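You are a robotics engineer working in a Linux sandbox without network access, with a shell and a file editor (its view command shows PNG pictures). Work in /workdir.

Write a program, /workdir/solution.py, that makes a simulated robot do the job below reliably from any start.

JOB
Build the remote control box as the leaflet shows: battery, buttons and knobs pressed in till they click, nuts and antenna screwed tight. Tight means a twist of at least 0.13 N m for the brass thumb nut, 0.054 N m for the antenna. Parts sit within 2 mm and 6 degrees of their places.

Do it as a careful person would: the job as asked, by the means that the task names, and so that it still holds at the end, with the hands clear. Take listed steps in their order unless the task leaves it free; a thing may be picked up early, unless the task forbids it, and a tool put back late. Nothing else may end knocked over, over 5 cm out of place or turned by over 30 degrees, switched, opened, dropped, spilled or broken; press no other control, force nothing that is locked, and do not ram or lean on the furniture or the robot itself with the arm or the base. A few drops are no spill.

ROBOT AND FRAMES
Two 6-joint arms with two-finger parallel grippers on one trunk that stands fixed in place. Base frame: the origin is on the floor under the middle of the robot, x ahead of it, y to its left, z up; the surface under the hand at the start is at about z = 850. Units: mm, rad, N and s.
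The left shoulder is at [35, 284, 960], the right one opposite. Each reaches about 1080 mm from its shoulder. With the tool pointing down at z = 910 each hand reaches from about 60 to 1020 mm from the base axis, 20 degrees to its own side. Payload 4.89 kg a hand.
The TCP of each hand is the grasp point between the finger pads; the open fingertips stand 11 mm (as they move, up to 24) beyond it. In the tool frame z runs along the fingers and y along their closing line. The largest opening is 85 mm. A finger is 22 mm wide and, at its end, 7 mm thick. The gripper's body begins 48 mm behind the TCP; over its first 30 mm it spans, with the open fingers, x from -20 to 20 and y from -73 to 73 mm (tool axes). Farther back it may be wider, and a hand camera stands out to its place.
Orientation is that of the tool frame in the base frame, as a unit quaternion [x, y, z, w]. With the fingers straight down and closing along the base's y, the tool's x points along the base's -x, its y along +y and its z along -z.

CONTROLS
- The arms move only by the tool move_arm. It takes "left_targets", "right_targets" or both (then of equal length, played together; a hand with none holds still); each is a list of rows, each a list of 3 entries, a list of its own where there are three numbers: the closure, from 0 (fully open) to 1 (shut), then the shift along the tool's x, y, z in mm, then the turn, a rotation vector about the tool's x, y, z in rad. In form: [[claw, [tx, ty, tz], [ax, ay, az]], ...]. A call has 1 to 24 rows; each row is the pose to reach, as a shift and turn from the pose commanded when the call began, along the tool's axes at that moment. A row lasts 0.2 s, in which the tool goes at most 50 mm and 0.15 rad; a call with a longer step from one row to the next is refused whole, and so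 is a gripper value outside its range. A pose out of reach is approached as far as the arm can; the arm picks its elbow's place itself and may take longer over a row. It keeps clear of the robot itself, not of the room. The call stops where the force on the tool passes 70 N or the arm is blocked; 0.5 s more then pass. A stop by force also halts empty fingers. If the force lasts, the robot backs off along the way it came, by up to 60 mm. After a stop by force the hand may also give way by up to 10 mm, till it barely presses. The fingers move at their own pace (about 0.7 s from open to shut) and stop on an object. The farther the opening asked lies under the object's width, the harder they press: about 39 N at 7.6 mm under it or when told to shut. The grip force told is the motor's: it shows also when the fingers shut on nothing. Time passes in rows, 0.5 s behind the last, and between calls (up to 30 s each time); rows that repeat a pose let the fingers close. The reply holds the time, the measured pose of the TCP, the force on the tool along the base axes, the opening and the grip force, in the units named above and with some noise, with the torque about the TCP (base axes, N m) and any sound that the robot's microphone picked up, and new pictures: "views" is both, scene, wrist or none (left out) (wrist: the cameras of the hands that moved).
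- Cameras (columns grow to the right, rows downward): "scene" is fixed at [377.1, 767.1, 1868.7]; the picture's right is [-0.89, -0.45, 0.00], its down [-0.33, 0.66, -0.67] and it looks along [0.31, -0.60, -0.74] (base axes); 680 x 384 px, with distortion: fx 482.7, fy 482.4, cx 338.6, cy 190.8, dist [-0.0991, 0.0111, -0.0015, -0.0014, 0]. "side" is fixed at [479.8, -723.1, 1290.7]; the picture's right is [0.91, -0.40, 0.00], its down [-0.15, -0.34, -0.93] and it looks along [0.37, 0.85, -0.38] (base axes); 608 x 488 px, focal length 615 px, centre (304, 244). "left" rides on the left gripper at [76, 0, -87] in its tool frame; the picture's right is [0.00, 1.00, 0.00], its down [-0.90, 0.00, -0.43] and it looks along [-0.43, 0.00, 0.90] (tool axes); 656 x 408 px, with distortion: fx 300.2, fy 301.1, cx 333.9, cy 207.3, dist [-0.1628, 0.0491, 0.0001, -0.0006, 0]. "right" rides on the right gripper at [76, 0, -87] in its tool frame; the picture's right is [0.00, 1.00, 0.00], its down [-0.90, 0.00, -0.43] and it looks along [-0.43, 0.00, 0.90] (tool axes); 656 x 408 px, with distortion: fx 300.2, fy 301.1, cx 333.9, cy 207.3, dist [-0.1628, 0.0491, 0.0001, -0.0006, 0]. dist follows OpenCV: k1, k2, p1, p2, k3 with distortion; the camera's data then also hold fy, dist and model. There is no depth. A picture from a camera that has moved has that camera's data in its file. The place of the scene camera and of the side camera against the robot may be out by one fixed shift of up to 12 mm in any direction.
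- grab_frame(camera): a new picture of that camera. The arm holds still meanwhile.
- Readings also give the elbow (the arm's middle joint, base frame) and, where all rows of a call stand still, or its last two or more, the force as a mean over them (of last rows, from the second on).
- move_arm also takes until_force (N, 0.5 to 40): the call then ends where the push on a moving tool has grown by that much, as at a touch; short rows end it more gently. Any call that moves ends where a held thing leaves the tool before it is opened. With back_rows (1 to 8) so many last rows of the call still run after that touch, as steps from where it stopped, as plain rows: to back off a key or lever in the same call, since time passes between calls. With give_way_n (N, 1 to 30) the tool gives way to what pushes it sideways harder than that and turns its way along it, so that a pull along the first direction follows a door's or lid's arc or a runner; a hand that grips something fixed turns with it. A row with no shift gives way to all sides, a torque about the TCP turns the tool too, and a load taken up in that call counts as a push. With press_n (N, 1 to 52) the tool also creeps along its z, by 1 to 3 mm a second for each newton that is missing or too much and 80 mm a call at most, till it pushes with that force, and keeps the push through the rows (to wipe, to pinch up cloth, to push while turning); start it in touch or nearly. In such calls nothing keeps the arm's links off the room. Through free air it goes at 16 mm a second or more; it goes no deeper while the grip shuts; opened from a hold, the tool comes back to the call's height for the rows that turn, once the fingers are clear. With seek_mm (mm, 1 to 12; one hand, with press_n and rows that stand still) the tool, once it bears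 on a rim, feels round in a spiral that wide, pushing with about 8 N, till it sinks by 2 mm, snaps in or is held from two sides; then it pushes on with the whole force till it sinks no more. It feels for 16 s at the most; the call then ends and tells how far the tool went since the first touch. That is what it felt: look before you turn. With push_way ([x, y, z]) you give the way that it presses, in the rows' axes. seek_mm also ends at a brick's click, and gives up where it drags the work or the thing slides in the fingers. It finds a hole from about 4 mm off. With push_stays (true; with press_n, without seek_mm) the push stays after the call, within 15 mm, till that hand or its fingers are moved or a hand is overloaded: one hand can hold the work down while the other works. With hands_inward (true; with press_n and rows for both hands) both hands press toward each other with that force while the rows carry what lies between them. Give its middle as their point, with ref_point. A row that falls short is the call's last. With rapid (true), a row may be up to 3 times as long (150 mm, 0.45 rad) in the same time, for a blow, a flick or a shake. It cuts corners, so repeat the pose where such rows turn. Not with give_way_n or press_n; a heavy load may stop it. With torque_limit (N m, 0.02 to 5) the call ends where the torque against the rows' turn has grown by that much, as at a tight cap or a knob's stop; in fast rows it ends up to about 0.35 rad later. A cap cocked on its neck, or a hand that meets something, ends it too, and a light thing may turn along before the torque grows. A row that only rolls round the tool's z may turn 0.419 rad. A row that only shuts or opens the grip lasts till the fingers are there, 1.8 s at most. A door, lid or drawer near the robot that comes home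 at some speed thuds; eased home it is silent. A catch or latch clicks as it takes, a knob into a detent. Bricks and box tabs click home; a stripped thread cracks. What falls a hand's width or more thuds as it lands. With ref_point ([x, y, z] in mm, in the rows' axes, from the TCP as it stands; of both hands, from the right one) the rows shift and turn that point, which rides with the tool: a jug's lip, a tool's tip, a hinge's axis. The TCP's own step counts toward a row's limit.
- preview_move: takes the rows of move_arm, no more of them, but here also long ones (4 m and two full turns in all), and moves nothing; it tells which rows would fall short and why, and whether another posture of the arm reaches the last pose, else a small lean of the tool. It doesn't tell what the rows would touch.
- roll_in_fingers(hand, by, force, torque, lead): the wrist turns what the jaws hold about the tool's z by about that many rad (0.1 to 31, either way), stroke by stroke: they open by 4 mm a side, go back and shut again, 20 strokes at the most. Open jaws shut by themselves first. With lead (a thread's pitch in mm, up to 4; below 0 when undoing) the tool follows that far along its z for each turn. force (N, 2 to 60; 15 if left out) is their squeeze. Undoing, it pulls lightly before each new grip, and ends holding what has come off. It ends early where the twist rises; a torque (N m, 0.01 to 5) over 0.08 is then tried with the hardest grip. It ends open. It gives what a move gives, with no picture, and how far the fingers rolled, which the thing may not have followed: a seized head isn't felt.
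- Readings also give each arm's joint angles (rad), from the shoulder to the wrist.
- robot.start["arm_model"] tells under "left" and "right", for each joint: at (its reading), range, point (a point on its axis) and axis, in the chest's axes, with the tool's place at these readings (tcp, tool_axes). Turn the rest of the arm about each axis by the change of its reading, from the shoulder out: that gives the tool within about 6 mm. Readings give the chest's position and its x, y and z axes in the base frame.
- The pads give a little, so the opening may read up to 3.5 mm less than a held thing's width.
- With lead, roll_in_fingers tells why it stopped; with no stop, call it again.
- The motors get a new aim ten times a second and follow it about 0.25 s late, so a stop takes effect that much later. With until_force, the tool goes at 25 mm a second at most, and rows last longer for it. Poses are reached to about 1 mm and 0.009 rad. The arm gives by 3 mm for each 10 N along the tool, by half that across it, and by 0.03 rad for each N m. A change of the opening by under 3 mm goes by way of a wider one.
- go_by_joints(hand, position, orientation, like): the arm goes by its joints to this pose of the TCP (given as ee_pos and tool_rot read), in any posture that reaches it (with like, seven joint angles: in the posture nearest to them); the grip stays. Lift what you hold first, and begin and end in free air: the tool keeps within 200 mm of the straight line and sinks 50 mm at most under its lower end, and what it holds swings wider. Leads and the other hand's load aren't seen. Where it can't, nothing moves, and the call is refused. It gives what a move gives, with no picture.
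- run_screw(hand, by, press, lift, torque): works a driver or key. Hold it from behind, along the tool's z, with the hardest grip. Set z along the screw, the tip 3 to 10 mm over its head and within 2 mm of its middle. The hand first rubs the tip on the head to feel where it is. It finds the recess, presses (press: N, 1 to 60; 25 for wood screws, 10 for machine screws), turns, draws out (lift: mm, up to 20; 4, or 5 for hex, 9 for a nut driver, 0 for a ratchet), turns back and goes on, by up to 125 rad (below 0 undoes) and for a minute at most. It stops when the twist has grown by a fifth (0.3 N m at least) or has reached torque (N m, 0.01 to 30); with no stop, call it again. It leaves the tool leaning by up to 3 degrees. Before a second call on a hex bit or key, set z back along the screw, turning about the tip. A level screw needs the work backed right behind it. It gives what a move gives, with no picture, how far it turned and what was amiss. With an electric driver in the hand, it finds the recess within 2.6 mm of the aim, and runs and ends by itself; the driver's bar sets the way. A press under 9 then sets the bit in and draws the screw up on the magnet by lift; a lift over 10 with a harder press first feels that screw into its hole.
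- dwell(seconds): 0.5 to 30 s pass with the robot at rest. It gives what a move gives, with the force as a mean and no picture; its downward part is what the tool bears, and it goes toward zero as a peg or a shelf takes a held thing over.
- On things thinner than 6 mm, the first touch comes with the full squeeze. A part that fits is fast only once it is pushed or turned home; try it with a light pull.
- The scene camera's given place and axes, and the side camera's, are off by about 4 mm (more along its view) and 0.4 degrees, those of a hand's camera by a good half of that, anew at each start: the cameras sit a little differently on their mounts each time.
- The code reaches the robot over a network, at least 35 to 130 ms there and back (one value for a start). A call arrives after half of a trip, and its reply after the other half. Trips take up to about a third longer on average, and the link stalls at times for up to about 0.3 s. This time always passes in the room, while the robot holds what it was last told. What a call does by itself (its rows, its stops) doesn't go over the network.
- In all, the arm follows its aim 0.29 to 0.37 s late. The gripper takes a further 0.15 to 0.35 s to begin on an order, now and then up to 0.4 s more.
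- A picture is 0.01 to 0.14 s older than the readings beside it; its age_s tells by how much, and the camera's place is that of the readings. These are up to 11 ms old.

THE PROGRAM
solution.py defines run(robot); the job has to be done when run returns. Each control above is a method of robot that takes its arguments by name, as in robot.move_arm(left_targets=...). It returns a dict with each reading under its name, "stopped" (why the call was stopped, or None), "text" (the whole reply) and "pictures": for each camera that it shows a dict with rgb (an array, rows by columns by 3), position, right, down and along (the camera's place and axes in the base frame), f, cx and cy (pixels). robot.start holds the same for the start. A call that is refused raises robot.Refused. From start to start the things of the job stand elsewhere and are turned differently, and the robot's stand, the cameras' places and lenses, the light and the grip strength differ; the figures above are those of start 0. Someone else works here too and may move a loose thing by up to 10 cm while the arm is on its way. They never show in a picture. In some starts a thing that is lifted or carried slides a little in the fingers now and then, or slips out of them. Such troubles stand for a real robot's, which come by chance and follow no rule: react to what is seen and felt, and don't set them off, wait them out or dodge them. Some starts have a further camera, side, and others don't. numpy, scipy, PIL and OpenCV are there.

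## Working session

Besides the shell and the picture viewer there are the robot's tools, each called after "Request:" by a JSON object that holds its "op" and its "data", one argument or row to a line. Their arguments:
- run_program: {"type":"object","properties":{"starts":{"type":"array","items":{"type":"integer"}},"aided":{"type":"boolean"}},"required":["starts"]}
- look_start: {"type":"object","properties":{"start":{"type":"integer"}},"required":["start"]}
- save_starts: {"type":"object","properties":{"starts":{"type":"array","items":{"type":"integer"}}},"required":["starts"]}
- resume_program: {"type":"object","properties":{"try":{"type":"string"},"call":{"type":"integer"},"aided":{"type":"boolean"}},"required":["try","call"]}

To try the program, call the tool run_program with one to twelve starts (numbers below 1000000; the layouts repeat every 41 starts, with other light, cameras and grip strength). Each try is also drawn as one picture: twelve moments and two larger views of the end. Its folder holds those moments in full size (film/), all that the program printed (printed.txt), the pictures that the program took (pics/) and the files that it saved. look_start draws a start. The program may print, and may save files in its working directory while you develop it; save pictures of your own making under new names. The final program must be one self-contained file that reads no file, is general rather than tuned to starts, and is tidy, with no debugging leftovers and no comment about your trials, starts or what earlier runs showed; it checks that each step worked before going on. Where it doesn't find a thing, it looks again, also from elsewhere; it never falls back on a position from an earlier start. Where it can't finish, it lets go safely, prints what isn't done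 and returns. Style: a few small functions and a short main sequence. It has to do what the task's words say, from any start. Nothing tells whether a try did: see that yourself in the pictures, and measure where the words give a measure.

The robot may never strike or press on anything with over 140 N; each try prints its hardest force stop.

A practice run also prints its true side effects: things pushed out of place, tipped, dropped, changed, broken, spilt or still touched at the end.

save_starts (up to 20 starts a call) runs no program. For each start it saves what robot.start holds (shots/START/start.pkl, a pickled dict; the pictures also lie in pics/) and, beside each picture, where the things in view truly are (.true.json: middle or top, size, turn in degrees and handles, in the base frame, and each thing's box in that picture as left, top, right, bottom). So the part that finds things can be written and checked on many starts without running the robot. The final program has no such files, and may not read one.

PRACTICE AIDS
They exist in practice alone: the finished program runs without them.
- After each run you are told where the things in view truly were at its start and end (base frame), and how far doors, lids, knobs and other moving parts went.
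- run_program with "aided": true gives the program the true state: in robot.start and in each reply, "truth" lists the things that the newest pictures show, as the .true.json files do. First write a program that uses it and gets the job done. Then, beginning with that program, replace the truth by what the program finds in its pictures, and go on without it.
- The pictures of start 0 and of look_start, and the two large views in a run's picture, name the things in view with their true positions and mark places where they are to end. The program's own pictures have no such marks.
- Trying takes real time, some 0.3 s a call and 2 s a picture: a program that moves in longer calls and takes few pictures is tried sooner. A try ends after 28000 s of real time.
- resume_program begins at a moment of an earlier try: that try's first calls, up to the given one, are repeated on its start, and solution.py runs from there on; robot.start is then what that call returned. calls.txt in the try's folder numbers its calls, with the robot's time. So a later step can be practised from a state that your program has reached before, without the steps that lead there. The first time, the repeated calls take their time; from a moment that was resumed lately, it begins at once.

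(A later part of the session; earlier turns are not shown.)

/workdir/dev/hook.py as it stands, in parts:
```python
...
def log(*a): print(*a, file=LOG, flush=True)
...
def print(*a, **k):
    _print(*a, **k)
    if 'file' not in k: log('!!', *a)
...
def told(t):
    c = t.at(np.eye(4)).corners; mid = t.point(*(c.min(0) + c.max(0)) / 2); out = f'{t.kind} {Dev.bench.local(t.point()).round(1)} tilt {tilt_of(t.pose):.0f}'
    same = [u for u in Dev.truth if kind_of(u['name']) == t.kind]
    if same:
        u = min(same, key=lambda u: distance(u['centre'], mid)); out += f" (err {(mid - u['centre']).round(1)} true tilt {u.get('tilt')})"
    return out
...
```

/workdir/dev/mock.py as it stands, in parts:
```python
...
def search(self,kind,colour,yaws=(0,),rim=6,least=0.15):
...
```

Request:
{"op": "run_program", "data": {
  "starts": [33,0,8,14,4,3,27,21],
  "aided": true
}}

```text
start 33: the program ran to its end; ended at 1405 s after 476 calls; force stops 0; side effects: remote knob2 is still touched; picture: runs/018_start33/film.png
truly, at the start (base frame, mm): front panel middle [578.0, 280.0, 884.0], turned -90.0 degrees; nine-volt battery middle [520.0, -202.0, 868.0], turned -86.0 degrees; brass thumb nut middle [511.0, -101.0, 865.0], turned 137.0 degrees; brass thumb nut middle [809.0, -228.0, 856.0], turned 47.0 degrees; green push button middle [654.0, -322.0, 864.0], turned 131.0 degrees; yellow push button middle [584.0, -118.0, 873.0], turned 145.0 degrees; red push button middle [721.0, -176.0, 864.0], turned -117.0 degrees; blue push button middle [747.0, -298.0, 864.0], turned -25.0 degrees; encoder knob middle [624.0, -164.0, 867.0], turned 94.0 degrees; encoder knob middle [516.0, -274.0, 858.0], turned -159.0 degrees; encoder knob middle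 [650.0, -59.0, 867.0], turned -130.0 degrees; antenna middle [580.0, -215.0, 892.0], turned -90.0 degrees; control case middle [578.0, 70.0, 886.0], turned -90.0 degrees; green project board middle [578.0, 70.0, 861.0], turned -90.0 degrees; remote control leaflet middle [778.0, 70.0, 983.0], turned -90.0 degrees; battery pack middle [591.0, 462.0, 896.0], turned -90.0 degrees
truly, at the end (base frame, mm): front panel middle [579.0, 72.0, 920.0], turned -93.0 degrees; nine-volt battery middle [570.0, 34.0, 874.0], turned -93.0 degrees; brass thumb nut middle [620.0, -12.0, 914.0], turned 20.0 degrees; brass thumb nut middle [627.0, 151.0, 922.0], turned 55.0 degrees; green push button middle [588.0, 134.0, 909.0], turned -151.0 degrees; yellow push button middle [587.0, 98.0, 908.0], turned -154.0 degrees; red push button middle [758.0, -169.0, 863.0], turned -65.0 degrees; blue push button middle [739.0, -199.0, 864.0], turned 171.0 degrees; encoder knob middle [621.0, -164.0, 867.0], turned 94.0 degrees; encoder knob middle [516.0, -274.0, 858.0], turned -159.0 degrees; encoder knob middle [583.0, 21.0, 921.0], turned 173.0 degrees; antenna middle [577.0, -215.0, 892.0], turned -90.0 degrees; control case middle [580.0, 73.0, 891.0], turned -93.0 degrees; green project board middle [576.0, 70.0, 861.0], turned -90.0 degrees; remote control leaflet middle [778.0, 70.0, 983.0], turned -90.0 degrees; servo angle dial middle [541.0, 538.0, 889.0], turned to -0.0 degrees (shut -90.0, open 90.0)
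truly, parts that move: fifth-lowest-row fifth-from-left drawer slides from 0 (shut) to 118 (open) mm: 0 at the start, 0 to 0 on the way, 0 at the end; sweep button slides from 0 (shut) to 3 (open) mm: -0 at the start, -0 to -0 on the way, -0 at the end; servo tester switch turns from -12 (shut) to 12 (open) degrees: -12 at the start, -12 to -12 on the way, -12 at the end; servo angle dial turns from -90 (shut) to 90 (open) degrees: -0 at the start, -0 to -0 on the way, -0 at the end; servo horn turns from -92 (shut) to 92 (open) degrees: -0 at the start, -0 to -0 on the way, -0 at the end; fourth-lowest-row far-right drawer slides from 0 (shut) to 118 (open) mm: 0 at the start, 0 to 0 on the way, 0 at the end; fifth-lowest-row far-right drawer slides from 0 (shut) to 118 (open) mm: 4 at the start, 4 to 4 on the way, 4 at the end; motors drawer slides from 0 (shut) to 118 (open) mm: 0 at the start, 0 to 0 on the way, 0 at the end
trouble: the nut did not screw down
trouble: the left arm was stopped: stopped in row 10 (left hand): the held thing left the tool; the commanded pose is now the measured one
trouble: no nut is to be seen
trouble: the right arm was stopped: stopped in row 13 (right hand): the held thing left the tool; the commanded pose is now the measured one
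trouble: the fingers did not get the blue button
trouble: the blue button is not where it was
trouble: the red button cannot be grasped where it lies
trouble: the red button cannot be grasped where it lies
trouble: the red button cannot be grasped where it lies
clock 1404.5 cpu 612

start 0: the program ran to its end; ended at 1411 s after 577 calls; force stops 0; side effects: none; picture: runs/018_start0/film.png
truly, at the start (base frame, mm): front panel middle [758.0, 302.0, 881.0], turned -2.0 degrees; nine-volt battery middle [760.0, -179.0, 868.0], turned -19.0 degrees; brass thumb nut middle [1052.0, -189.0, 856.0], turned 122.0 degrees; brass thumb nut middle [847.0, -10.0, 865.0], turned -79.0 degrees; green push button middle [789.0, -45.0, 873.0], turned -4.0 degrees; yellow push button middle [890.0, -15.0, 873.0], turned -90.0 degrees; red push button middle [899.0, -144.0, 873.0], turned -165.0 degrees; blue push button middle [989.0, -184.0, 864.0], turned 25.0 degrees; encoder knob middle [849.0, -313.0, 858.0], turned 49.0 degrees; encoder knob middle [799.0, -287.0, 858.0], turned 163.0 degrees; encoder knob middle [875.0, -204.0, 858.0], turned -4.0 degrees; antenna middle [830.0, -165.0, 892.0], turned -90.0 degrees; control case middle [828.0, 120.0, 886.0], turned -90.0 degrees; green project board middle [828.0, 120.0, 861.0], turned -90.0 degrees
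truly, at the end (base frame, mm): front panel middle [825.0, 125.0, 916.0], turned -90.0 degrees; nine-volt battery middle [818.0, 84.0, 872.0], turned -90.0 degrees; brass thumb nut middle [870.0, 206.0, 914.0], turned 96.0 degrees; brass thumb nut middle [634.0, 48.0, 856.0], turned 147.0 degrees; green push button middle [832.0, 187.0, 902.0], turned 108.0 degrees; yellow push button middle [831.0, 151.0, 902.0], turned -145.0 degrees; red push button middle [794.0, 187.0, 902.0], turned -100.0 degrees; blue push button middle [794.0, 151.0, 902.0], turned 108.0 degrees; encoder knob middle [792.0, 53.0, 919.0], turned -65.0 degrees; encoder knob middle [792.0, 95.0, 919.0], turned 38.0 degrees; encoder knob middle [831.0, 74.0, 919.0], turned -4.0 degrees; antenna middle [575.0, 87.0, 883.0], turned -77.0 degrees
truly, parts that move: fourth-lowest-row fifth-from-left drawer slides from 0 (shut) to 118 (open) mm: 0 at the start, 0 to 0 on the way, 0 at the end; third-lowest-row centre-right drawer slides from 0 (shut) to 118 (open) mm: 0 at the start, 0 to 0 on the way, 0 at the end; sweep button slides from 0 (shut) to 3 (open) mm: -0 at the start, -0 to -0 on the way, -0 at the end; servo tester switch turns from -12 (shut) to 12 (open) degrees: -12 at the start, -12 to -12 on the way, -12 at the end; fifth-lowest-row far-right drawer slides from 0 (shut) to 118 (open) mm: 4 at the start, 4 to 4 on the way, 4 at the end; fourth-lowest-row far-right drawer slides from 0 (shut) to 118 (open) mm: 0 at the start, 0 to 0 on the way, 0 at the end; motors drawer slides from 0 (shut) to 118 (open) mm: 0 at the start, 0 to 0 on the way, 0 at the end; third-lowest-row far-right drawer slides from 0 (shut) to 118 (open) mm: 0 at the start, 0 to 0 on the way, 0 at the end
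trouble: the nut does not take the thread
trouble: the nut is not where it was
trouble: the nut does not take the thread
trouble: row 1 steps farther than a row can; nothing moved
trouble: the nut cannot be grasped where it lies
trouble: the nut has slid in the fingers
trouble: the antenna has slid in the fingers
trouble: the antenna does not take the thread
clock 1410.9 cpu 303

start 8: the program ran to its end; ended at 1401 s after 558 calls; force stops 0; side effects: none; picture: runs/018_start8/film.png
truly, at the start (base frame, mm): front panel middle [916.0, 136.0, 881.0], turned -100.0 degrees; nine-volt battery middle [533.0, -256.0, 864.0], turned -30.0 degrees; brass thumb nut middle [769.0, -406.0, 856.0], turned -152.0 degrees; brass thumb nut middle [651.0, -175.0, 865.0], turned -168.0 degrees; green push button middle [689.0, -286.0, 873.0], turned -135.0 degrees; yellow push button middle [561.0, -402.0, 864.0], turned 168.0 degrees; red push button middle [725.0, -251.0, 873.0], turned -135.0 degrees; blue push button middle [582.0, -306.0, 864.0], turned -163.0 degrees; encoder knob middle [667.0, -392.0, 858.0], turned -161.0 degrees; encoder knob middle [655.0, -239.0, 867.0], turned 125.0 degrees; encoder knob middle [698.0, -335.0, 862.0], turned 155.0 degrees; antenna middle [612.0, -279.0, 892.0], turned -135.0 degrees; control case middle [812.0, -76.0, 886.0], turned -135.0 degrees; green project board middle [812.0, -76.0, 861.0], turned -135.0 degrees
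truly, at the end (base frame, mm): front panel middle [792.0, -55.0, 922.0], turned -126.0 degrees; nine-volt battery middle [762.0, -83.0, 878.0], turned -125.0 degrees; brass thumb nut middle [875.0, -14.0, 921.0], turned 4.0 degrees; brass thumb nut middle [780.0, -148.0, 919.0], turned -37.0 degrees; green push button middle [681.0, -281.0, 873.0], turned -131.0 degrees; yellow push button middle [622.0, 3.0, 864.0], turned -149.0 degrees; red push button middle [713.0, -244.0, 873.0], turned -131.0 degrees; blue push button middle [815.0, -35.0, 923.0], turned -112.0 degrees; encoder knob middle [667.0, -392.0, 858.0], turned -161.0 degrees; encoder knob middle [645.0, -236.0, 867.0], turned 129.0 degrees; encoder knob middle [696.0, -333.0, 858.0], turned 155.0 degrees; antenna middle [605.0, -280.0, 892.0], turned -131.0 degrees; control case middle [792.0, -55.0, 893.0], turned -126.0 degrees; green project board middle [794.0, -67.0, 861.0], turned -132.0 degrees; remote control leaflet middle [953.0, -218.0, 983.0], turned -135.0 degrees; sweep button middle [1057.0, 227.0, 883.0], slid to -0.0 (shut 0.0, open 3.0)
truly, parts that move: sweep button slides from 0 (shut) to 3 (open) mm: -0 at the start, -0 to -0 on the way, -0 at the end; fourth-lowest-row far-right drawer slides from 0 (shut) to 118 (open) mm: 0 at the start, 0 to 0 on the way, 0 at the end; fifth-lowest-row far-right drawer slides from 0 (shut) to 118 (open) mm: 4 at the start, 4 to 4 on the way, 4 at the end; motors drawer slides from 0 (shut) to 118 (open) mm: 0 at the start, 0 to 0 on the way, 0 at the end; servo tester switch turns from -12 (shut) to 12 (open) degrees: -12 at the start, -12 to -12 on the way, -12 at the end; second-lowest-row far-right drawer slides from 0 (shut) to 118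 (open) mm: 0 at the start, 0 to 0 on the way, 0 at the end; bottom-row far-right drawer slides from 0 (shut) to 118 (open) mm: 0 at the start, 0 to 0 on the way, 0 at the end
trouble: the nut did not screw down
trouble: the nut has slid in the fingers
trouble: the right arm was stopped: stopped in row 18 (right hand): the held thing left the tool; the commanded pose is now the measured one
trouble: row 1 steps farther than a row can; nothing moved
trouble: the nut has slid in the fingers
trouble in getting clear: the right arm was stopped: stopped in row 6 (right hand): the held thing left the tool; the commanded pose is now the measured one
trouble: the right arm was stopped: stopped in row 3 (right hand): the held thing left the tool; the commanded pose is now the measured one
trouble: the yellow button has slid in the fingers
trouble: the yellow button has slid in the fingers
trouble: the yellow button has slid in the fingers
clock 1400.5 cpu 326

start 14: the program ran to its end; ended at 1400 s after 471 calls; force stops 1, the hardest at 70 N; side effects: none; picture: runs/018_start14/film.png
truly, at the start (base frame, mm): front panel middle [957.0, 236.0, 881.0], turned -55.0 degrees; nine-volt battery middle [550.0, -204.0, 859.0], turned 86.0 degrees; brass thumb nut middle [641.0, -112.0, 865.0], turned -86.0 degrees; brass thumb nut middle [690.0, -124.0, 865.0], turned 58.0 degrees; green push button middle [789.0, -308.0, 864.0], turned 176.0 degrees; yellow push button middle [692.0, -49.0, 873.0], turned -147.0 degrees; red push button middle [736.0, -344.0, 864.0], turned -26.0 degrees; blue push button middle [721.0, -89.0, 873.0], turned 118.0 degrees; encoder knob middle [982.0, 70.0, 867.0], turned -70.0 degrees; encoder knob middle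 [720.0, -162.0, 867.0], turned 71.0 degrees; encoder knob middle [630.0, -211.0, 858.0], turned 69.0 degrees; antenna middle [647.0, -173.0, 892.0], turned -135.0 degrees
truly, at the end (base frame, mm): front panel middle [761.0, 24.0, 923.0], turned -103.0 degrees; nine-volt battery middle [745.0, -11.0, 876.0], turned -102.0 degrees; brass thumb nut middle [822.0, 93.0, 928.0], turned -108.0 degrees; brass thumb nut middle [785.0, -67.0, 919.0], turned -146.0 degrees; green push button middle [789.0, -308.0, 864.0], turned 176.0 degrees; yellow push button middle [836.0, -110.0, 863.0], turned -51.0 degrees; red push button middle [736.0, -344.0, 864.0], turned -26.0 degrees; blue push button middle [842.0, 59.0, 873.0], turned 133.0 degrees; encoder knob middle [910.0, 30.0, 867.0], turned -69.0 degrees; encoder knob middle [655.0, -209.0, 867.0], turned 72.0 degrees; encoder knob middle [569.0, -261.0, 858.0], turned 69.0 degrees; antenna middle [583.0, -221.0, 892.0], turned -133.0 degrees; control case middle [761.0, 25.0, 894.0], turned -103.0 degrees; green project board middle [775.0, -14.0, 861.0], turned -134.0 degrees; remote control leaflet middle [990.0, -112.0, 983.0], turned -135.0 degrees; battery box middle [993.0, -315.0, 1013.0], turned -136.0 degrees
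truly, parts that move: sweep button slides from 0 (shut) to 3 (open) mm: -0 at the start, -0 to -0 on the way, -0 at the end; fourth-lowest-row far-right drawer slides from 0 (shut) to 118 (open) mm: 0 at the start, 0 to 0 on the way, 0 at the end; fifth-lowest-row far-right drawer slides from 0 (shut) to 118 (open) mm: 4 at the start, 4 to 4 on the way, 4 at the end; servo tester switch turns from -12 (shut) to 12 (open) degrees: -12 at the start, -12 to -12 on the way, -12 at the end; servo horn turns from -92 (shut) to 92 (open) degrees: -0 at the start, -0 to -0 on the way, -0 at the end
trouble: row 1 steps farther than a row can; nothing moved
trouble: the nut has slid in the fingers
trouble: the nut cannot be grasped where it lies
trouble: row 1 steps farther than a row can; nothing moved
trouble: the nut has slid in the fingers
trouble in getting clear: the left arm was stopped: stopped in row 6 (left hand): the held thing left the tool; the commanded pose is now the measured one
trouble: the left arm was stopped: stopped in row 8 (left hand): the held thing left the tool; the commanded pose is now the measured one
trouble: the yellow button did not click home
trouble: the yellow button is not where it was
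trouble: the fingers did not get the yellow button
trouble: the blue button did not click home
clock 1400.1 cpu 691

start 4: the program ran to its end; ended at 1400 s after 596 calls; force stops 0; side effects: remote knob0 is still touched; picture: runs/018_start4/film.png
truly, at the start (base frame, mm): front panel middle [928.0, 272.0, 882.0], turned -159.0 degrees; nine-volt battery middle [578.0, -86.0, 868.0], turned -131.0 degrees; brass thumb nut middle [718.0, -222.0, 856.0], turned 176.0 degrees; brass thumb nut middle [528.0, -193.0, 856.0], turned 67.0 degrees; green push button middle [570.0, -218.0, 864.0], turned 142.0 degrees; yellow push button middle [736.0, -87.0, 873.0], turned 93.0 degrees; red push button middle [632.0, -28.0, 873.0], turned -47.0 degrees; blue push button middle [495.0, -142.0, 864.0], turned -80.0 degrees; encoder knob middle [676.0, -229.0, 860.0], turned -148.0 degrees; encoder knob middle [714.0, -138.0, 867.0], turned 161.0 degrees; encoder knob middle [693.0, -289.0, 858.0], turned 83.0 degrees; antenna middle [612.0, -138.0, 892.0], turned -135.0 degrees
truly, at the end (base frame, mm): front panel middle [811.0, 62.0, 920.0], turned -135.0 degrees; nine-volt battery middle [779.0, 41.0, 874.0], turned -135.0 degrees; brass thumb nut middle [785.0, -26.0, 914.0], turned -61.0 degrees; brass thumb nut middle [900.0, 90.0, 921.0], turned -39.0 degrees; green push button middle [860.0, 102.0, 909.0], turned 166.0 degrees; yellow push button middle [834.0, 77.0, 908.0], turned 113.0 degrees; red push button middle [833.0, 129.0, 909.0], turned 53.0 degrees; blue push button middle [807.0, 104.0, 908.0], turned -51.0 degrees; encoder knob middle [769.0, 62.0, 934.0], turned 142.0 degrees; encoder knob middle [779.0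, 22.0, 921.0], turned 51.0 degrees; encoder knob middle [693.0, -289.0, 858.0], turned 83.0 degrees; antenna middle [612.0, -139.0, 892.0], turned -135.0 degrees; control case middle [812.0, 64.0, 891.0], turned -135.0 degrees; green project board middle [812.0, 63.0, 861.0], turned -135.0 degrees; remote control leaflet middle [953.0, -76.0, 983.0], turned -135.0 degrees; large gear wheel middle [960.0, -296.0, 903.0], turned -135.0 degrees
truly, parts that move: closet door turns from 0 (shut) to 95 (open) degrees: 0 at the start, 0 to 0 on the way, 0 at the end; fourth-lowest-row fifth-from-left drawer slides from 0 (shut) to 118 (open) mm: 0 at the start, 0 to 0 on the way, 0 at the end; sweep button slides from 0 (shut) to 3 (open) mm: -0 at the start, -0 to -0 on the way, -0 at the end; fifth-lowest-row far-right drawer slides from 0 (shut) to 118 (open) mm: 4 at the start, 4 to 4 on the way, 4 at the end; fourth-lowest-row far-right drawer slides from 0 (shut) to 118 (open) mm: 0 at the start, 0 to 0 on the way, 0 at the end; motors drawer slides from 0 (shut) to 118 (open) mm: 0 at the start, 0 to 0 on the way, 0 at the end; third-lowest-row far-right drawer slides from 0 (shut) to 118 (open) mm: 0 at the start, 0 to 0 on the way, 0 at the end; door lever turns from 0 (shut) to 40 (open) degrees: -0 at the start, -0 to -0 on the way, -0 at the end
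trouble: row 1 steps farther than a row can; nothing moved
trouble: the nut has slid in the fingers
trouble: the nut has slid in the fingers
trouble: the nut does not take the thread
trouble: the nut did not screw down
trouble: the left arm was stopped: stopped in row 1 (left hand): the held thing left the tool; the commanded pose is now the measured one
clock 1400.3 cpu 279

start 3: the program ran to its end; ended at 1403 s after 433 calls; force stops 0; side effects: none; picture: runs/018_start3/film.png
truly, at the start (base frame, mm): front panel middle [890.0, 72.0, 884.0], turned -135.0 degrees; nine-volt battery middle [554.0, -225.0, 868.0], turned 121.0 degrees; brass thumb nut middle [600.0, -133.0, 865.0], turned -135.0 degrees; brass thumb nut middle [677.0, -188.0, 865.0], turned 56.0 degrees; green push button middle [664.0, -350.0, 864.0], turned 91.0 degrees; yellow push button middle [570.0, -469.0, 864.0], turned 82.0 degrees; red push button middle [503.0, -373.0, 864.0], turned -46.0 degrees; blue push button middle [551.0, -369.0, 863.0], turned -12.0 degrees; encoder knob middle [428.0, -310.0, 858.0], turned 108.0 degrees; encoder knob middle [719.0, -443.0, 858.0], turned -142.0 degrees; encoder knob middle [464.0, -335.0, 858.0], turned -116.0 degrees; antenna middle [541.0, -279.0, 892.0], turned -135.0 degrees; fifth-lowest-row far-right drawer middle [888.0, -476.0, 1112.0], slid to 4.0 (shut 0.0, open 118.0); fourth-lowest-row far-right drawer middle [891.0, -479.0, 1067.0], slid to 0.0 (shut 0.0, open 118.0); motors drawer middle [891.0, -479.0, 1157.0], slid to 0.0 (shut 0.0, open 118.0); breadboard middle [899.0, -444.0, 1195.0], turned -141.0 degrees
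truly, at the end (base frame, mm): front panel middle [735.0, -76.0, 916.0], turned -135.0 degrees; nine-volt battery middle [671.0, -99.0, 883.0], turned -45.0 degrees; brass thumb nut middle [708.0, -165.0, 914.0], turned -37.0 degrees; brass thumb nut middle [825.0, -49.0, 914.0], turned 137.0 degrees; green push button middle [664.0, -350.0, 864.0], turned 91.0 degrees; yellow push button middle [570.0, -469.0, 864.0], turned 82.0 degrees; red push button middle [503.0, -373.0, 864.0], turned -46.0 degrees; blue push button middle [551.0, -369.0, 863.0], turned -12.0 degrees; encoder knob middle [428.0, -310.0, 858.0], turned 108.0 degrees; encoder knob middle [719.0, -443.0, 858.0], turned -142.0 degrees; encoder knob middle [464.0, -335.0, 858.0], turned -116.0 degrees; antenna middle [535.0, -279.0, 892.0], turned -135.0 degrees
truly, parts that move: fifth-lowest-row far-right drawer slides from 0 (shut) to 118 (open) mm: 4 at the start, 4 to 4 on the way, 4 at the end; fourth-lowest-row far-right drawer slides from 0 (shut) to 118 (open) mm: 0 at the start, 0 to 0 on the way, 0 at the end; motors drawer slides from 0 (shut) to 118 (open) mm: 0 at the start, 0 to 0 on the way, 0 at the end; fourth-lowest-row fifth-from-left drawer slides from 0 (shut) to 118 (open) mm: 0 at the start, 0 to 0 on the way, 0 at the end; third-lowest-row centre-right drawer slides from 0 (shut) to 118 (open) mm: 0 at the start, 0 to 0 on the way, 0 at the end; sweep button slides from 0 (shut) to 3 (open) mm: -0 at the start, -0 to -0 on the way, -0 at the end; third-lowest-row far-right drawer slides from 0 (shut) to 118 (open) mm: 0 at the start, 0 to 0 on the way, 0 at the end; second-lowest-row far-right drawer slides from 0 (shut) to 118 (open) mm: 0 at the start, 0 to 0 on the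 way, 0 at the end
trouble: the right arm was stopped: stopped in row 10 (right hand): the held thing left the tool; the commanded pose is now the measured one
trouble: no battery is to be seen
trouble: no battery is to be seen
trouble: the nut does not take the thread
trouble: the nut did not screw down
trouble: row 1 steps farther than a row can; nothing moved
clock 1403.2 cpu 598

start 27: the program ran to its end; ended at 1403 s after 689 calls; force stops 0; side effects: none; picture: runs/018_start27/film.png
truly, at the start (base frame, mm): front panel middle [1031.0, 72.0, 884.0], turned -135.0 degrees; nine-volt battery middle [585.0, -325.0, 859.0], turned -95.0 degrees; brass thumb nut middle [764.0, -138.0, 865.0], turned -67.0 degrees; brass thumb nut middle [771.0, -406.0, 856.0], turned -86.0 degrees; green push button middle [791.0, -260.0, 873.0], turned 34.0 degrees; yellow push button middle [834.0, -392.0, 864.0], turned -163.0 degrees; red push button middle [828.0, -210.0, 873.0], turned -22.0 degrees; blue push button middle [665.0, -236.0, 873.0], turned -131.0 degrees; encoder knob middle [663.0, -386.0, 858.0], turned -16.0 degrees; encoder knob middle [765.0, -222.0, 867.0], turned 165.0 degrees; encoder knob middle [716.0, -324.0, 867.0], turned 7.0 degrees; antenna middle [682.0, -279.0, 892.0], turned -135.0 degrees
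truly, at the end (base frame, mm): front panel middle [882.0, -78.0, 916.0], turned -135.0 degrees; nine-volt battery middle [848.0, -100.0, 872.0], turned -135.0 degrees; brass thumb nut middle [855.0, -166.0, 914.0], turned 65.0 degrees; brass thumb nut middle [971.0, -50.0, 914.0], turned -50.0 degrees; green push button middle [930.0, -38.0, 902.0], turned 81.0 degrees; yellow push button middle [886.0, -369.0, 864.0], turned 19.0 degrees; red push button middle [903.0, -11.0, 902.0], turned 9.0 degrees; blue push button middle [878.0, -37.0, 902.0], turned -56.0 degrees; encoder knob middle [807.0, -105.0, 919.0], turned -151.0 degrees; encoder knob middle [850.0, -118.0, 919.0], turned 40.0 degrees; encoder knob middle [837.0, -75.0, 919.0], turned 51.0 degrees; antenna middle [692.0, 2.0, 883.0], turned -111.0 degrees
truly, parts that move: sweep button slides from 0 (shut) to 3 (open) mm: -0 at the start, -0 to -0 on the way, -0 at the end; fourth-lowest-row fifth-from-left drawer slides from 0 (shut) to 118 (open) mm: 0 at the start, 0 to 0 on the way, 0 at the end; fifth-lowest-row far-right drawer slides from 0 (shut) to 118 (open) mm: 4 at the start, 4 to 4 on the way, 4 at the end; fourth-lowest-row far-right drawer slides from 0 (shut) to 118 (open) mm: 0 at the start, 0 to 0 on the way, 0 at the end; motors drawer slides from 0 (shut) to 118 (open) mm: 0 at the start, 0 to 0 on the way, 0 at the end; third-lowest-row far-right drawer slides from 0 (shut) to 118 (open) mm: 0 at the start, 0 to 0 on the way, 0 at the end; bottom-row far-right drawer slides from 0 (shut) to 118 (open) mm: 0 at the start, 0 to 0 on the way, 0 at the end; second-lowest-row far-right drawer slides from 0 (shut) to 118 (open) mm: 0 at the start, 0 to 0 on the way, 0 at the end
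trouble: row 1 steps farther than a row can; nothing moved
trouble: the nut has slid in the fingers
trouble: the nut cannot be grasped where it lies
trouble: the right arm was stopped: stopped in row 9 (right hand): the held thing left the tool; the commanded pose is now the measured one
trouble: the yellow button cannot be grasped where it lies
trouble: the yellow button cannot be grasped where it lies
trouble: the antenna has slid in the fingers
trouble: the antenna does not take the thread
trouble: the antenna does not take the thread
the box is built
clock 1403.1 cpu 241

start 21: the program ran to its end; ended at 1400 s after 557 calls; force stops 0; side effects: none; picture: runs/018_start21/film.png
truly, at the start (base frame, mm): front panel middle [778.0, 280.0, 884.0], turned -90.0 degrees; nine-volt battery middle [720.0, -202.0, 868.0], turned -86.0 degrees; brass thumb nut middle [878.0, -188.0, 858.0], turned -16.0 degrees; brass thumb nut middle [804.0, -284.0, 856.0], turned -127.0 degrees; green push button middle [845.0, -264.0, 863.0], turned 150.0 degrees; yellow push button middle [840.0, -65.0, 873.0], turned -90.0 degrees; red push button middle [792.0, -114.0, 873.0], turned 48.0 degrees; blue push button middle [838.0, -336.0, 864.0], turned 125.0 degrees; encoder knob middle [966.0, -193.0, 858.0], turned -169.0 degrees; encoder knob middle [922.0, -170.0, 858.0], turned 168.0 degrees; encoder knob middle [714.0, -147.0, 867.0], turned -22.0 degrees; antenna middle [780.0, -215.0, 892.0], turned -90.0 degrees; control case middle [778.0, 70.0, 886.0], turned -90.0 degrees; green project board middle [778.0, 70.0, 861.0], turned -90.0 degrees
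truly, at the end (base frame, mm): front panel middle [776.0, 69.0, 916.0], turned -90.0 degrees; nine-volt battery middle [768.0, 30.0, 872.0], turned -90.0 degrees; brass thumb nut middle [821.0, -12.0, 914.0], turned -121.0 degrees; brass thumb nut middle [821.0, 152.0, 914.0], turned -138.0 degrees; green push button middle [782.0, 131.0, 902.0], turned -40.0 degrees; yellow push button middle [782.0, 95.0, 902.0], turned 28.0 degrees; red push button middle [744.0, 131.0, 902.0], turned 170.0 degrees; blue push button middle [744.0, 95.0, 902.0], turned -111.0 degrees; encoder knob middle [966.0, -193.0, 858.0], turned -169.0 degrees; encoder knob middle [743.0, 39.0, 919.0], turned -156.0 degrees; encoder knob middle [782.0, 18.0, 919.0], turned -105.0 degrees; antenna middle [779.0, -215.0, 892.0], turned -90.0 degrees; large gear wheel middle [1138.0, -81.0, 903.0], turned -90.0 degrees; project box middle [1142.0, -79.0, 886.0], turned -90.0 degrees; second-lowest-row far-right drawer middle [1168.0, -79.0, 950.0], slid to 0.0 (shut 0.0, open 118.0); bottom-row far-right drawer middle [1168.0, -79.0, 889.0], slid to 0.0 (shut 0.0, open 118.0)
truly, parts that move: fourth-lowest-row fifth-from-left drawer slides from 0 (shut) to 118 (open) mm: 0 at the start, 0 to 0 on the way, 0 at the end; sweep button slides from 0 (shut) to 3 (open) mm: -0 at the start, -0 to -0 on the way, -0 at the end; servo tester switch turns from -12 (shut) to 12 (open) degrees: -12 at the start, -12 to -12 on the way, -12 at the end; fifth-lowest-row far-right drawer slides from 0 (shut) to 118 (open) mm: 4 at the start, 4 to 4 on the way, 4 at the end; fourth-lowest-row far-right drawer slides from 0 (shut) to 118 (open) mm: 0 at the start, 0 to 0 on the way, 0 at the end; motors drawer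 slides from 0 (shut) to 118 (open) mm: 0 at the start, 0 to 0 on the way, 0 at the end; third-lowest-row far-right drawer slides from 0 (shut) to 118 (open) mm: 0 at the start, 0 to 0 on the way, 0 at the end; fourth-lowest-row sixth-from-left drawer slides from 0 (shut) to 118 (open) mm: 0 at the start, 0 to 0 on the way, 0 at the end
trouble: the right arm was stopped: stopped in row 9 (right hand): the held thing left the tool; the commanded pose is now the measured one
trouble: the right arm was stopped: stopped in row 23 (right hand): the held thing left the tool; the commanded pose is now the measured one
trouble: the battery did not click home
trouble: the left arm was stopped: stopped in row 8 (left hand): the held thing left the tool; the commanded pose is now the measured one
trouble: the nut did not screw down
trouble: the nut has slid in the fingers
trouble: the nut has slid in the fingers
clock 1400.3 cpu 381
```

```bash
cd /workdir && cat > dev/lg.py <<'E'
"""lg.py run from_call to_call [width]: compact log"""
import sys,re
run=sys.argv[1]; a,b=int(sys.argv[2]),int(sys.argv[3]); w=int(sys.argv[4]) if len(sys.argv)>4 else 170; c=0
for l in open(f'/workdir/runs/{run}/log.txt'):
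    m=re.search(r'#(\d+)',l)
    if m: c=int(m.group(1))
    if a<=c<=b and ' look ' not in l:
        l=re.sub(r'\s+',' ',l.strip()).replace('[ ','[').replace("{'until_force': ",'uf').replace('}','').replace('stopped in row ','row').replace(' (left hand)','').replace(' (right hand)','').replace('support ','~').replace(' true tilt ',' tt').replace('tilt ','T').replace('yaw ','Y').replace('gap ','g')
        print(l[:w])
E
for s in 33 0 8 14 4 3 27 21; do echo "== $s"; grep -E "^> install|^!!|^< next_move" runs/018_start$s/log.txt | sed -E 's/^> install/\n/; s/< next_move \+0s//; s/\(.*//; s/cost //; s/direct //; s/opening //; s/trouble: the//' | tr '\n' ' ' | sed 's/  #/\n#/g' | cut -c1-170; echo; done
```

```text
== 33

#18 t35 battery   cpu 3.6 right 25 True tilt 15/15 40 
#42 t94 panel   cpu 0.3 left 3 True tilt 0/0 20 
#69 t141 nut   cpu 6.5 right 37 True tilt 0/0 34 
#164 t384 nut   cpu 5.2 right 39 True tilt 0/0 34 !!  nut did not screw down 
#254 t647 nut   cpu 4.7 left 33 True tilt 0/0 34 !!  left arm was stopped: stopped in row 10  
#290 t807 nut  !! trouble: no nut is to be seen !! GIVING UP  
#338 t1023 yellow button   cpu 0.5 right 5 True tilt 0/0 42 
#366 t1087 blue button   cpu 0.5 right 5 True tilt 0/0 42 !!  right arm was stopped: stopped in row 13  
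#378 t1110 blue button   cpu 3.2 right 9 True tilt 5/5 42 !!  fingers did not get the blue button 
#400 t1192 blue button   cpu 3.8 right 42 False tilt 65/30 42 !!  blue button is not where it was !! GIVING UP  
#409 t1215 green button   cpu 0.5 right 5 True tilt 0/0 42 
#435 t1256 red button   cpu 9.8 None !!  red button cannot be grasped where it lies 
#444 t1301 red button   cpu 9.6 None !!  red button cannot be grasped where it lies 
#452 t1336 red button   cpu 11.3 None !!  red button cannot be grasped where it lies !! GIVING UP  
#460 t1374 knob   cpu 1.5 right 9 True tilt 0/0 34 

== 0

#18 t38 battery   cpu 0.4 right 15 True tilt 10/10 40 
#42 t93 panel   cpu 0.3 left 8 True tilt 12/0 20 
#70 t147 nut   cpu 14.0 left 90 True tilt 15/15 34 !!  nut does not take the thread 
#129 t261 nut   cpu 10.0 left 81 True tilt 10/10 34 !!  nut is not where it was 
#140 t307 nut   cpu 0.9 right 29 False tilt 30/35 34  cpu 5.9 left 81 True tilt 10/10 34 !!  nut does not take the thread !! GIVING UP  
#212 t444 nut   cpu 3.7 left 40 True tilt 0/0 34 !! trouble: row 1 steps farther than a row can; nothing moved 
#292 t695 nut   cpu 0.9 None !!  nut cannot be grasped where it lies 
#311 t756 nut   cpu 3.6 left 40 True tilt 0/0 34 !!  nut has slid in the fingers !! GIVING UP  
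#339 t825 yellow button   cpu 0.7 left 16 True tilt 10/10 42 
#364 t883 blue button   cpu 0.7 right 23 True tilt 20/20 42 
#387 t937 green button   cpu 0.5 left 8 True tilt 0/0 42 
#410 t984 red button   cpu 0.8 right 22 True tilt 20/20 42 
#433 t1044 knob   cpu 2.5 right 18 True tilt 15/15 34 
#458 t1120 knob   cpu 0.9 right 14 True tilt 5/5 34 
#476 t1154 knob   cpu 0.7 right 2 True tilt 0/0 34 
#494 t1186 antenna   cpu 5.2 left 93 True tilt 20/20 29 !!  antenna has slid in the fingers 
#515 t1234 antenna   cpu 5.8 left 68 True tilt 0/0 29 !!  antenna does not take the thread 
#571 t1365 antenna   cpu 11.0 left 68 True tilt 0/0 29 

== 8

#18 t39 battery   cpu 0.3 right 9 False tilt 26/0 40  cpu 0.5 right 9 True tilt 0/0 40 
#66 t173 panel   cpu 0.3 left 10 True tilt 13/5 20 
#94 t224 nut   cpu 5.3 right 38 True tilt 0/0 34 !!  nut did not screw down 
#180 t477 nut   cpu 10.2 right 47 True tilt 5/5 34 !!  nut has slid in the fingers 
#204 t531 nut   cpu 4.9 right 38 True tilt 0/0 34 !!  right arm was stopped: stopped in row 18  !! GIVING UP  
#218 t566 nut   cpu 6.7 right 21 False tilt 20/0 34  cpu 4.3 right 89 True tilt 20/20 34 !! trouble: row 1 steps farther than a row can; nothing moved 
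#379 t926 nut   cpu 4.4 right 96 True tilt 20/20 34 !!  nut has slid in the fingers !! trouble in getting clear: the right arm was stopped: stopped in row 6  
#415 t1040 nut   cpu 0.3 right 2 False tilt 6/0 34 !!  right arm was stopped: stopped in row 3  !! GIVING UP  
#444 t1124 yellow button   cpu 1.8 right 29 True tilt 0/0 42 !!  yellow button has slid in the fingers 
#467 t1167 yellow button   cpu 3.0 right 29 True tilt 0/0 42 !!  yellow button has slid in the fingers 
#490 t1212 yellow button   cpu 3.4 right 29 True tilt 0/0 42 !!  yellow button has slid in the fingers !! GIVING UP  
#523 t1303 blue button   cpu 0.6 right 5 True tilt 0/0 42 

== 14

#18 t41 battery   cpu 0.5 right 9 True tilt 0/0 40 
#51 t133 panel   cpu 0.3 left 12 True tilt 9/16 20 
#79 t186 nut   cpu 5.9 right 38 True tilt 0/0 34 !! trouble: row 1 steps farther than a row can; nothing moved 
#109 t249 nut   cpu 3.3 right 37 True tilt 0/0 34 !!  nut has slid in the fingers 
#132 t304 nut   cpu 0.7 None !!  nut cannot be grasped where it lies !! GIVING UP  
#138 t320 nut   cpu 3.8 left 105 True tilt 30/30 34 !! trouble: row 1 steps farther than a row can; nothing moved 
#259 t606 nut   cpu 6.5 left 99 True tilt 30/30 34 !!  nut has slid in the fingers !! trouble in getting clear: the left arm was stopped: stopped in row 6  
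#287 t719 nut   cpu 0.7 left 7 False tilt 13/10 34 !!  left arm was stopped: stopped in row 8  !! GIVING UP  
#328 t916 yellow button   cpu 0.4 right 12 True tilt 15/15 42 !!  yellow button did not click home 
#374 t1048 yellow button   cpu 5.3 right 40 False tilt 23/15 42 !!  yellow button is not where it was 
#392 t1122 yellow button   cpu 6.7 right 39 False tilt 25/20 42 !!  fingers did not get the yellow button !! GIVING UP  
#406 t1163 blue button   cpu 0.6 right 10 True tilt 10/10 42 !!  blue button did not click home 
#439 t1231 blue button  

== 4

#18 t39 battery   cpu 3.5 left 33 True tilt 15/15 40 
#44 t123 panel   cpu 0.3 left 7 True tilt 6/5 20 
#70 t163 nut   cpu 6.0 right 41 True tilt 5/5 34 !! trouble: row 1 steps farther than a row can; nothing moved 
#144 t380 nut   cpu 5.6 right 37 True tilt 0/0 34 !!  nut has slid in the fingers 
#177 t457 nut   cpu 5.7 right 42 True tilt 0/0 34 !!  nut has slid in the fingers !! GIVING UP  
#204 t513 nut   cpu 7.2 left 81 True tilt 20/20 34 !!  nut does not take the thread 
#258 t605 nut   cpu 4.9 left 81 True tilt 20/20 34 !!  nut did not screw down 
#387 t920 nut   cpu 4.6 left 76 True tilt 15/15 34 !!  left arm was stopped: stopped in row 1  !! GIVING UP  
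#436 t1081 yellow button   cpu 0.3 right 10 True tilt 10/10 42 
#463 t1130 blue button   cpu 0.6 right 11 True tilt 10/10 42 
#489 t1169 green button   cpu 0.5 left 16 True tilt 0/0 42 
#513 t1215 red button   cpu 0.4 left 9 True tilt 0/0 42 
#537 t1269 knob   cpu 0.7 right 3 True tilt 0/0 34 
#565 t1344 knob   cpu 2.5 right 45 False tilt 21/65 34  cpu 0.5 right 11 True tilt 0/0 34 

== 3

#18 t39 battery   cpu 0.9 right 12 True tilt 0/0 40 !!  right arm was stopped: stopped in row 10  
#39 t97 battery  !! trouble: no battery is to be seen 
#78 t290 battery  !! trouble: no battery is to be seen !! GIVING UP  
#125 t536 panel   cpu 0.2 left 8 True tilt 5/5 20 
#151 t604 nut   cpu 6.1 right 44 True tilt 0/0 34 !!  nut does not take the thread 
#204 t700 nut   cpu 5.5 right 37 True tilt 0/0 34 
#277 t914 nut   cpu 4.1 right 34 True tilt 0/0 34 !!  nut did not screw down 
#360 t1164 nut   cpu 4.5 right 39 True tilt 0/0 34 !! trouble: row 1 steps farther than a row can; nothing moved 
#420 t1342 nut  

== 27

#18 t39 battery   cpu 0.3 right 9 True tilt 0/0 40 
#42 t112 panel   cpu 0.3 left 26 True tilt 33/33 20 
#71 t170 nut   cpu 4.1 right 44 True tilt 0/0 34 !! trouble: row 1 steps farther than a row can; nothing moved 
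#141 t378 nut   cpu 3.2 right 38 True tilt 0/0 34 !!  nut has slid in the fingers 
#169 t438 nut   cpu 0.8 None !!  nut cannot be grasped where it lies !! GIVING UP  
#175 t453 nut   cpu 4.8 right 133 True tilt 30/30 34 
#388 t846 yellow button   cpu 0.6 right 9 True tilt 10/10 42 !!  right arm was stopped: stopped in row 9  
#400 t868 yellow button   cpu 0.8 None !!  yellow button cannot be grasped where it lies 
#412 t910 yellow button   cpu 0.4 None !!  yellow button cannot be grasped where it lies !! GIVING UP  
#421 t936 blue button   cpu 0.5 right 8 True tilt 5/5 42 
#443 t977 green button   cpu 0.3 right 11 True tilt 15/15 42 
#465 t1014 red button   cpu 0.7 right 11 True tilt 15/15 42 
#487 t1052 knob   cpu 0.3 right 3 True tilt 0/0 34 
#505 t1082 knob   cpu 2.2 right 6 True tilt 0/0 34 
#523 t1119 knob   cpu 0.7 right 5 True tilt 0/0 34 
#541 t1151 antenna   cpu 10.0 right 63 True tilt 0/0 29 !!  antenna has slid in the fingers 
#574 t1218 antenna   cpu 8.4 right 63 True tilt 0/0 29 !!  antenna does not take the thread 
#631 t1308 antenna   cpu 8.0 right 63 True tilt 0/0 29 !!  antenna does not take the thread !! GIVING UP  !! the box is built 

== 21

#18 t37 battery   cpu 2.7 right 25 True tilt 15/15 40 !!  right arm was stopped: stopped in row 9  
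#38 t102 battery   cpu 1.1 right 13 True tilt 0/0 33 !!  right arm was stopped: stopped in row 23  
#58 t173 battery   cpu 0.3 right 9 True tilt 0/0 40 !!  battery did not click home !! GIVING UP  
#98 t316 panel   cpu 0.2 left 3 True tilt 0/0 20 !!  left arm was stopped: stopped in row 8  
#115 t348 panel   cpu 0.2 left 3 True tilt 0/0 20 
#159 t422 nut   cpu 2.6 right 17 False tilt 9/15 34  cpu 4.6 right 36 True tilt 0/0 34 !!  nut did not screw down 
#262 t731 nut   cpu 4.2 right 37 True tilt 0/0 34 !!  nut has slid in the fingers 
#295 t800 nut   cpu 5.0 right 36 True tilt 0/0 34 !!  nut has slid in the fingers !! GIVING UP  
#318 t845 nut   cpu 4.0 left 40 True tilt 0/0 34 
#395 t1074 yellow button   cpu 0.4 right 8 True tilt 5/5 42 
#418 t1116 blue button   cpu 0.6 right 5 True tilt 0/0 42 
#440 t1152 green button   cpu 0.5 right 27 False tilt 61/25 42  cpu 0.5 left 8 True tilt 0/0 42 
#494 t1276 red button   cpu 0.6 right 8 True tilt 0/0 42 
#517 t1329 knob   cpu 0.6 right 2 True tilt 0/0 34 
#535 t1358 knob   cpu 3.0 right 18 True tilt 10/10 34 
#553 t1393 knob   cpu 0.7 right 15 True tilt 15/15 34 
```

```bash
cd /workdir && python3 dev/lg.py 018_start33 80 164 150 | awk 'NR<36 || NR>74'
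```

```text
#80 t170 r 1r c1.00 p [168.7 -66.4 885.3] T0.1 Y115 f [0.9 0.3 0.5] tz -0.03 g18.1 28.6
#81 t171 r 1r c1.00 p [168.7 -66.7 899.7] T0.2 Y115 f [-0.1 0.2 0.1] tz -0.04 g18.1 28.2
< pick +17s cpu 0.7
#82 t174 r 9r c1.00 p [81.9 44.4 947.8] T0.0 Y70 f [0.9 -0.4 -0.3] tz 0.0 g18.1 28.7
> screw_on #82 t174 (82, 43, 58)
> start_thread #82 t174 (82, 43, 58)
> line_up #82 t174 (82, 43, 58)
~line_up nut [82. 42.3 71.5] T0 (err [-1. -0.4 -0.6] tt0) 0.54
~line_up closed case [-0.1 -1.1 -1.1] T0 0.65
< line_up +0s cpu 0.3 move [0.02 0.48 -13.92] box [576.71 68.8 850. ] held at [1.9 0. 26.3]
#84 t175 r 1r c1.00 p [80.6 45.3 940.9] T0.0 Y70 f [-0.7 0. -0.3] tz -0.01 g18.1 28.5
#85 t176 r 7r c1.00 uf3 p [80.9 45.7 939.2] T0.1 Y70 f [-0.2 -0.5 1.3] tz -0.01 g18.1 28.5 row5: TOUCH
#86 t177 r 1r c1.00 p [81.2 45.7 944.5] T0.2 Y70 f [-0.1 -0.6 0. ] tz 0.03 g18.1 28.7
> line_up #86 t177 (82, 43, 58)
~line_up nut [80.8 44.4 68.2] T0 (err [-1.1 -0.1 0. ] tt0) 0.48
~line_up closed case [-0.6 0.2 -1. ] T0 0.65
< line_up +0s cpu 0.5 move [-0.93 -0.16 -10.02] box [576.89 69.4 850. ] held at [1.9 0. 26.3]
#88 t179 r 1r c1.00 p [81.5 44.6 941.1] T0.0 Y70 f [1.9 0.3 0.1] tz -0.02 g18.1 29.2
#89 t180 r 7r c1.00 uf3 p [81.4 44.9 939.1] T0.0 Y70 f [0.2 -0.2 0.4] tz -0.01 g18.1 28.6 row4: TOUCH
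#90 t181 r 1r c1.00 p [81.4 45.2 944.5] T0.1 Y70 f [0.6 -0.4 -0.7] tz 0.03 g18.1 29.0
> line_up #90 t181 (82, 43, 58)
~line_up nut [81.4 43.7 68.2] T0 (err [-1.8 -0.2 0.1] tt1) 0.48
~line_up closed case [-0.1 -0.5 -1.1] T0 0.64
< line_up +0s cpu 0.5 move [-0.36 0.59 -10.03] box [576.38 69.54 850. ] held at [1.9 0. 26.3]
#92 t183 r 1r c1.00 p [81.7 45.1 941. ] T0.0 Y70 f [0.3 -0.6 -0.4] tz 0.02 g18.1 28.8
#93 t184 r 7r c1.00 uf3 p [81.5 45.1 939.1] T0.0 Y70 f [0.5 0. -0.4] tz 0.01 g18.1 29.2 row4: TOUCH
#94 t185 r 1r c1.00 p [81. 44.6 945.8] T0.1 Y70 f [-0.4 -0.4 0.2] tz 0.0 g18.1 28.3
> line_up #94 t185 (82, 43, 58)
~line_up nut [80.8 43.2 69.5] T0 (err [-1.5 -0.4 0.4] tt1) 0.47
~line_up closed case [-0.4 0.3 -1.1] T0 0.65
< line_up +0s cpu 0.5 move [0.16 0.28 -10.18] box [576.67 69.97 850. ] held at [1.9 0. 26.3]
#96 t186 r 1r c1.00 p [81.6 44.2 942.1] T0.0 Y70 f [-0.1 0.3 -0.4] tz 0.02 g18.1 29.3
#97 t188 r 8r c1.00 uf3 p [81.6 44.5 939.1] T0.0 Y70 f [2.2 -1.2 -0.1] tz 0.0 g18.1 28.8 row4: TOUCH
#98 t189 r 1r c1.00 p [81.3 43.3 945.4] T0.1 Y70 f [-0.3 0. -0.2] tz -0.02 g18.1 29.2
> line_up #98 t189 (82, 43, 58)
#135 t300 r 24r c0.69 p [81.2 43.6 937.4] T0.1 Y142 f [0.6 -0.8 0.2] tz 0.0 g26.2 0.0
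#136 t304 r 17r c0.69 p [82.5 40.1 936.6] T0.4 Y-85 f [-0.1 0. -0.4] tz -0.01 g26.2 0.2
#137 t306 r 1r c1.00 p [82.4 40. 936.7] T0.3 Y-85 f [-0.1 0.2 -0.1] tz 0.01 g18.0 28.8
#138 t311 r 24r c1.00 p [82.6 47.3 936.3] T0.3 Y87 f [7.8 -0.5 -1. ] tz 0.02 g18.0 28.5
#139 t316 r 17r c1.00 p [84.4 41.6 936. ] T0.5 Y-45 f [-1.2 -2.8 0.3] tz 0.0 g18.0 28.3
#140 t317 r 1r c0.69 p [83.3 41.7 936. ] T0.3 Y-45 f [0.2 -0.1 -0.4] tz -0.02 g26.3 0.0
#141 t323 r 24r c0.69 p [80.8 43.7 936. ] T0.0 Y142 f [0.3 0.3 -0.5] tz 0.01 g26.3 0.0
#142 t327 r 17r c0.69 p [82.2 40.9 936. ] T0.1 Y-85 f [0. 0.9 0.6] tz 0.0 g26.3 0.0
#143 t328 r 1r c1.00 p [82. 40.8 936.1] T0.1 Y-85 f [-0.9 1.6 0.9] tz 0.03 g18.1 28.6
#144 t334 r 24r c1.00 p [82.8 46.4 935.8] T0.3 Y87 f [5.7 0. 0. ] tz 0.01 g18.1 28.7
#145 t338 r 17r c1.00 p [84.1 41.5 935.3] T0.3 Y-45 f [-0.9 -1.6 -0.4] tz 0.01 g18.1 28.9
#146 t340 r 1r c0.69 p [83.8 41.5 935.7] T0.3 Y-45 f [-0.7 -0.3 -0.3] tz -0.02 g26.6 0.0
#147 t346 r 24r c0.69 p [81.2 43.5 935.7] T0.3 Y142 f [-0.4 -0.1 0.6] tz -0.04 g26.6 0.1
#148 t350 r 17r c0.69 p [82.1 40.6 935.8] T0.4 Y-85 f [0.9 -0.1 -0.2] tz -0.03 g26.6 0.1
#149 t351 r 1r c1.00 p [82.1 40.6 935.9] T0.4 Y-85 f [0.5 -0.4 0.1] tz 0.03 g17.9 28.5
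#150 t357 r 24r c1.00 p [82.6 46.1 935.6] T0.2 Y87 f [3.9 0.2 -0.7] tz 0.05 g17.9 28.6
#151 t361 r 17r c1.00 p [84.3 41.3 936.5] T0.3 Y-45 f [2.8 -2.6 0.1] tz 0.14 g17.9 28.9
#152 t362 r 1r c1.00 p [84.3 41.3 936.5] T0.2 Y-45 f [3.1 -1.4 0.6] tz 0.09 g17.9 28.8
#153 t363 r 1r c1.00 p [84.3 41.3 936.5] T0.2 Y-45 f [2.2 -1.5 -0.5] tz 0.08 g17.9 28.5
#154 t364 r 1r c1.00 p [84.3 41.3 936.5] T0.2 Y-45 f [2.4 -2. 0.5] tz 0.11 g17.9 28.4
#155 t365 r 1r c0.69 p [83.6 40.5 936.5] T0.2 Y-45 f [0.7 -0.2 -0.6] tz -0.06 g26.3 0.2
#156 t371 r 24r c0.69 p [80.7 44. 936.2] T0.1 Y142 f [0. 0.9 0.5] tz -0.01 g26.3 0.1
#157 t375 r 17r c0.69 p [82.3 40.9 936. ] T0.0 Y-85 f [-0.2 0.1 -0.4] tz 0.02 g26.3 0.0
#158 t376 r 1r c1.00 p [82.6 41. 936.1] T0.0 Y-85 f [0.8 -1.2 -0.1] tz -0.1 g18.1 28.6
#159 t379 r 8r c1.00 p [80.9 41.8 935.7] T0.3 Y-145 f [2.1 4.1 0.7] tz 0.24 g19.2 28.8
#160 t380 r 1r c1.00 p [80.9 41.8 935.7] T0.3 Y-145 f [2.2 4.5 0.2] tz 0.14 g19.2 28.7
#161 t380 r 1r c1.00 p [80.9 41.8 935.7] T0.3 Y-145 f [4. 3.7 -0.2] tz 0.08 g19.2 29.0
#162 t381 r 1r c1.00 p [80.9 41.8 935.7] T0.3 Y-145 f [2.9 4.4 -0.1] tz 0.05 g19.2 28.7
#163 t383 r 1r c0.69 p [80.9 41.8 935.7] T0.3 Y-145 f [0. 0.5 0.4] tz -0.03 g26.0 0.2
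#164 t384 r 1r c0.69 p [81.4 42.7 959. ] T0.1 Y-145 f [-0.7 -0.2 0.4] tz 0.02 g26.0 0.0
< screw_on +211s cpu 3.0
< install +243s cpu 11.9
> install #164 t384 nut (-82, 43, 58)
> look_closely #164 t384
```

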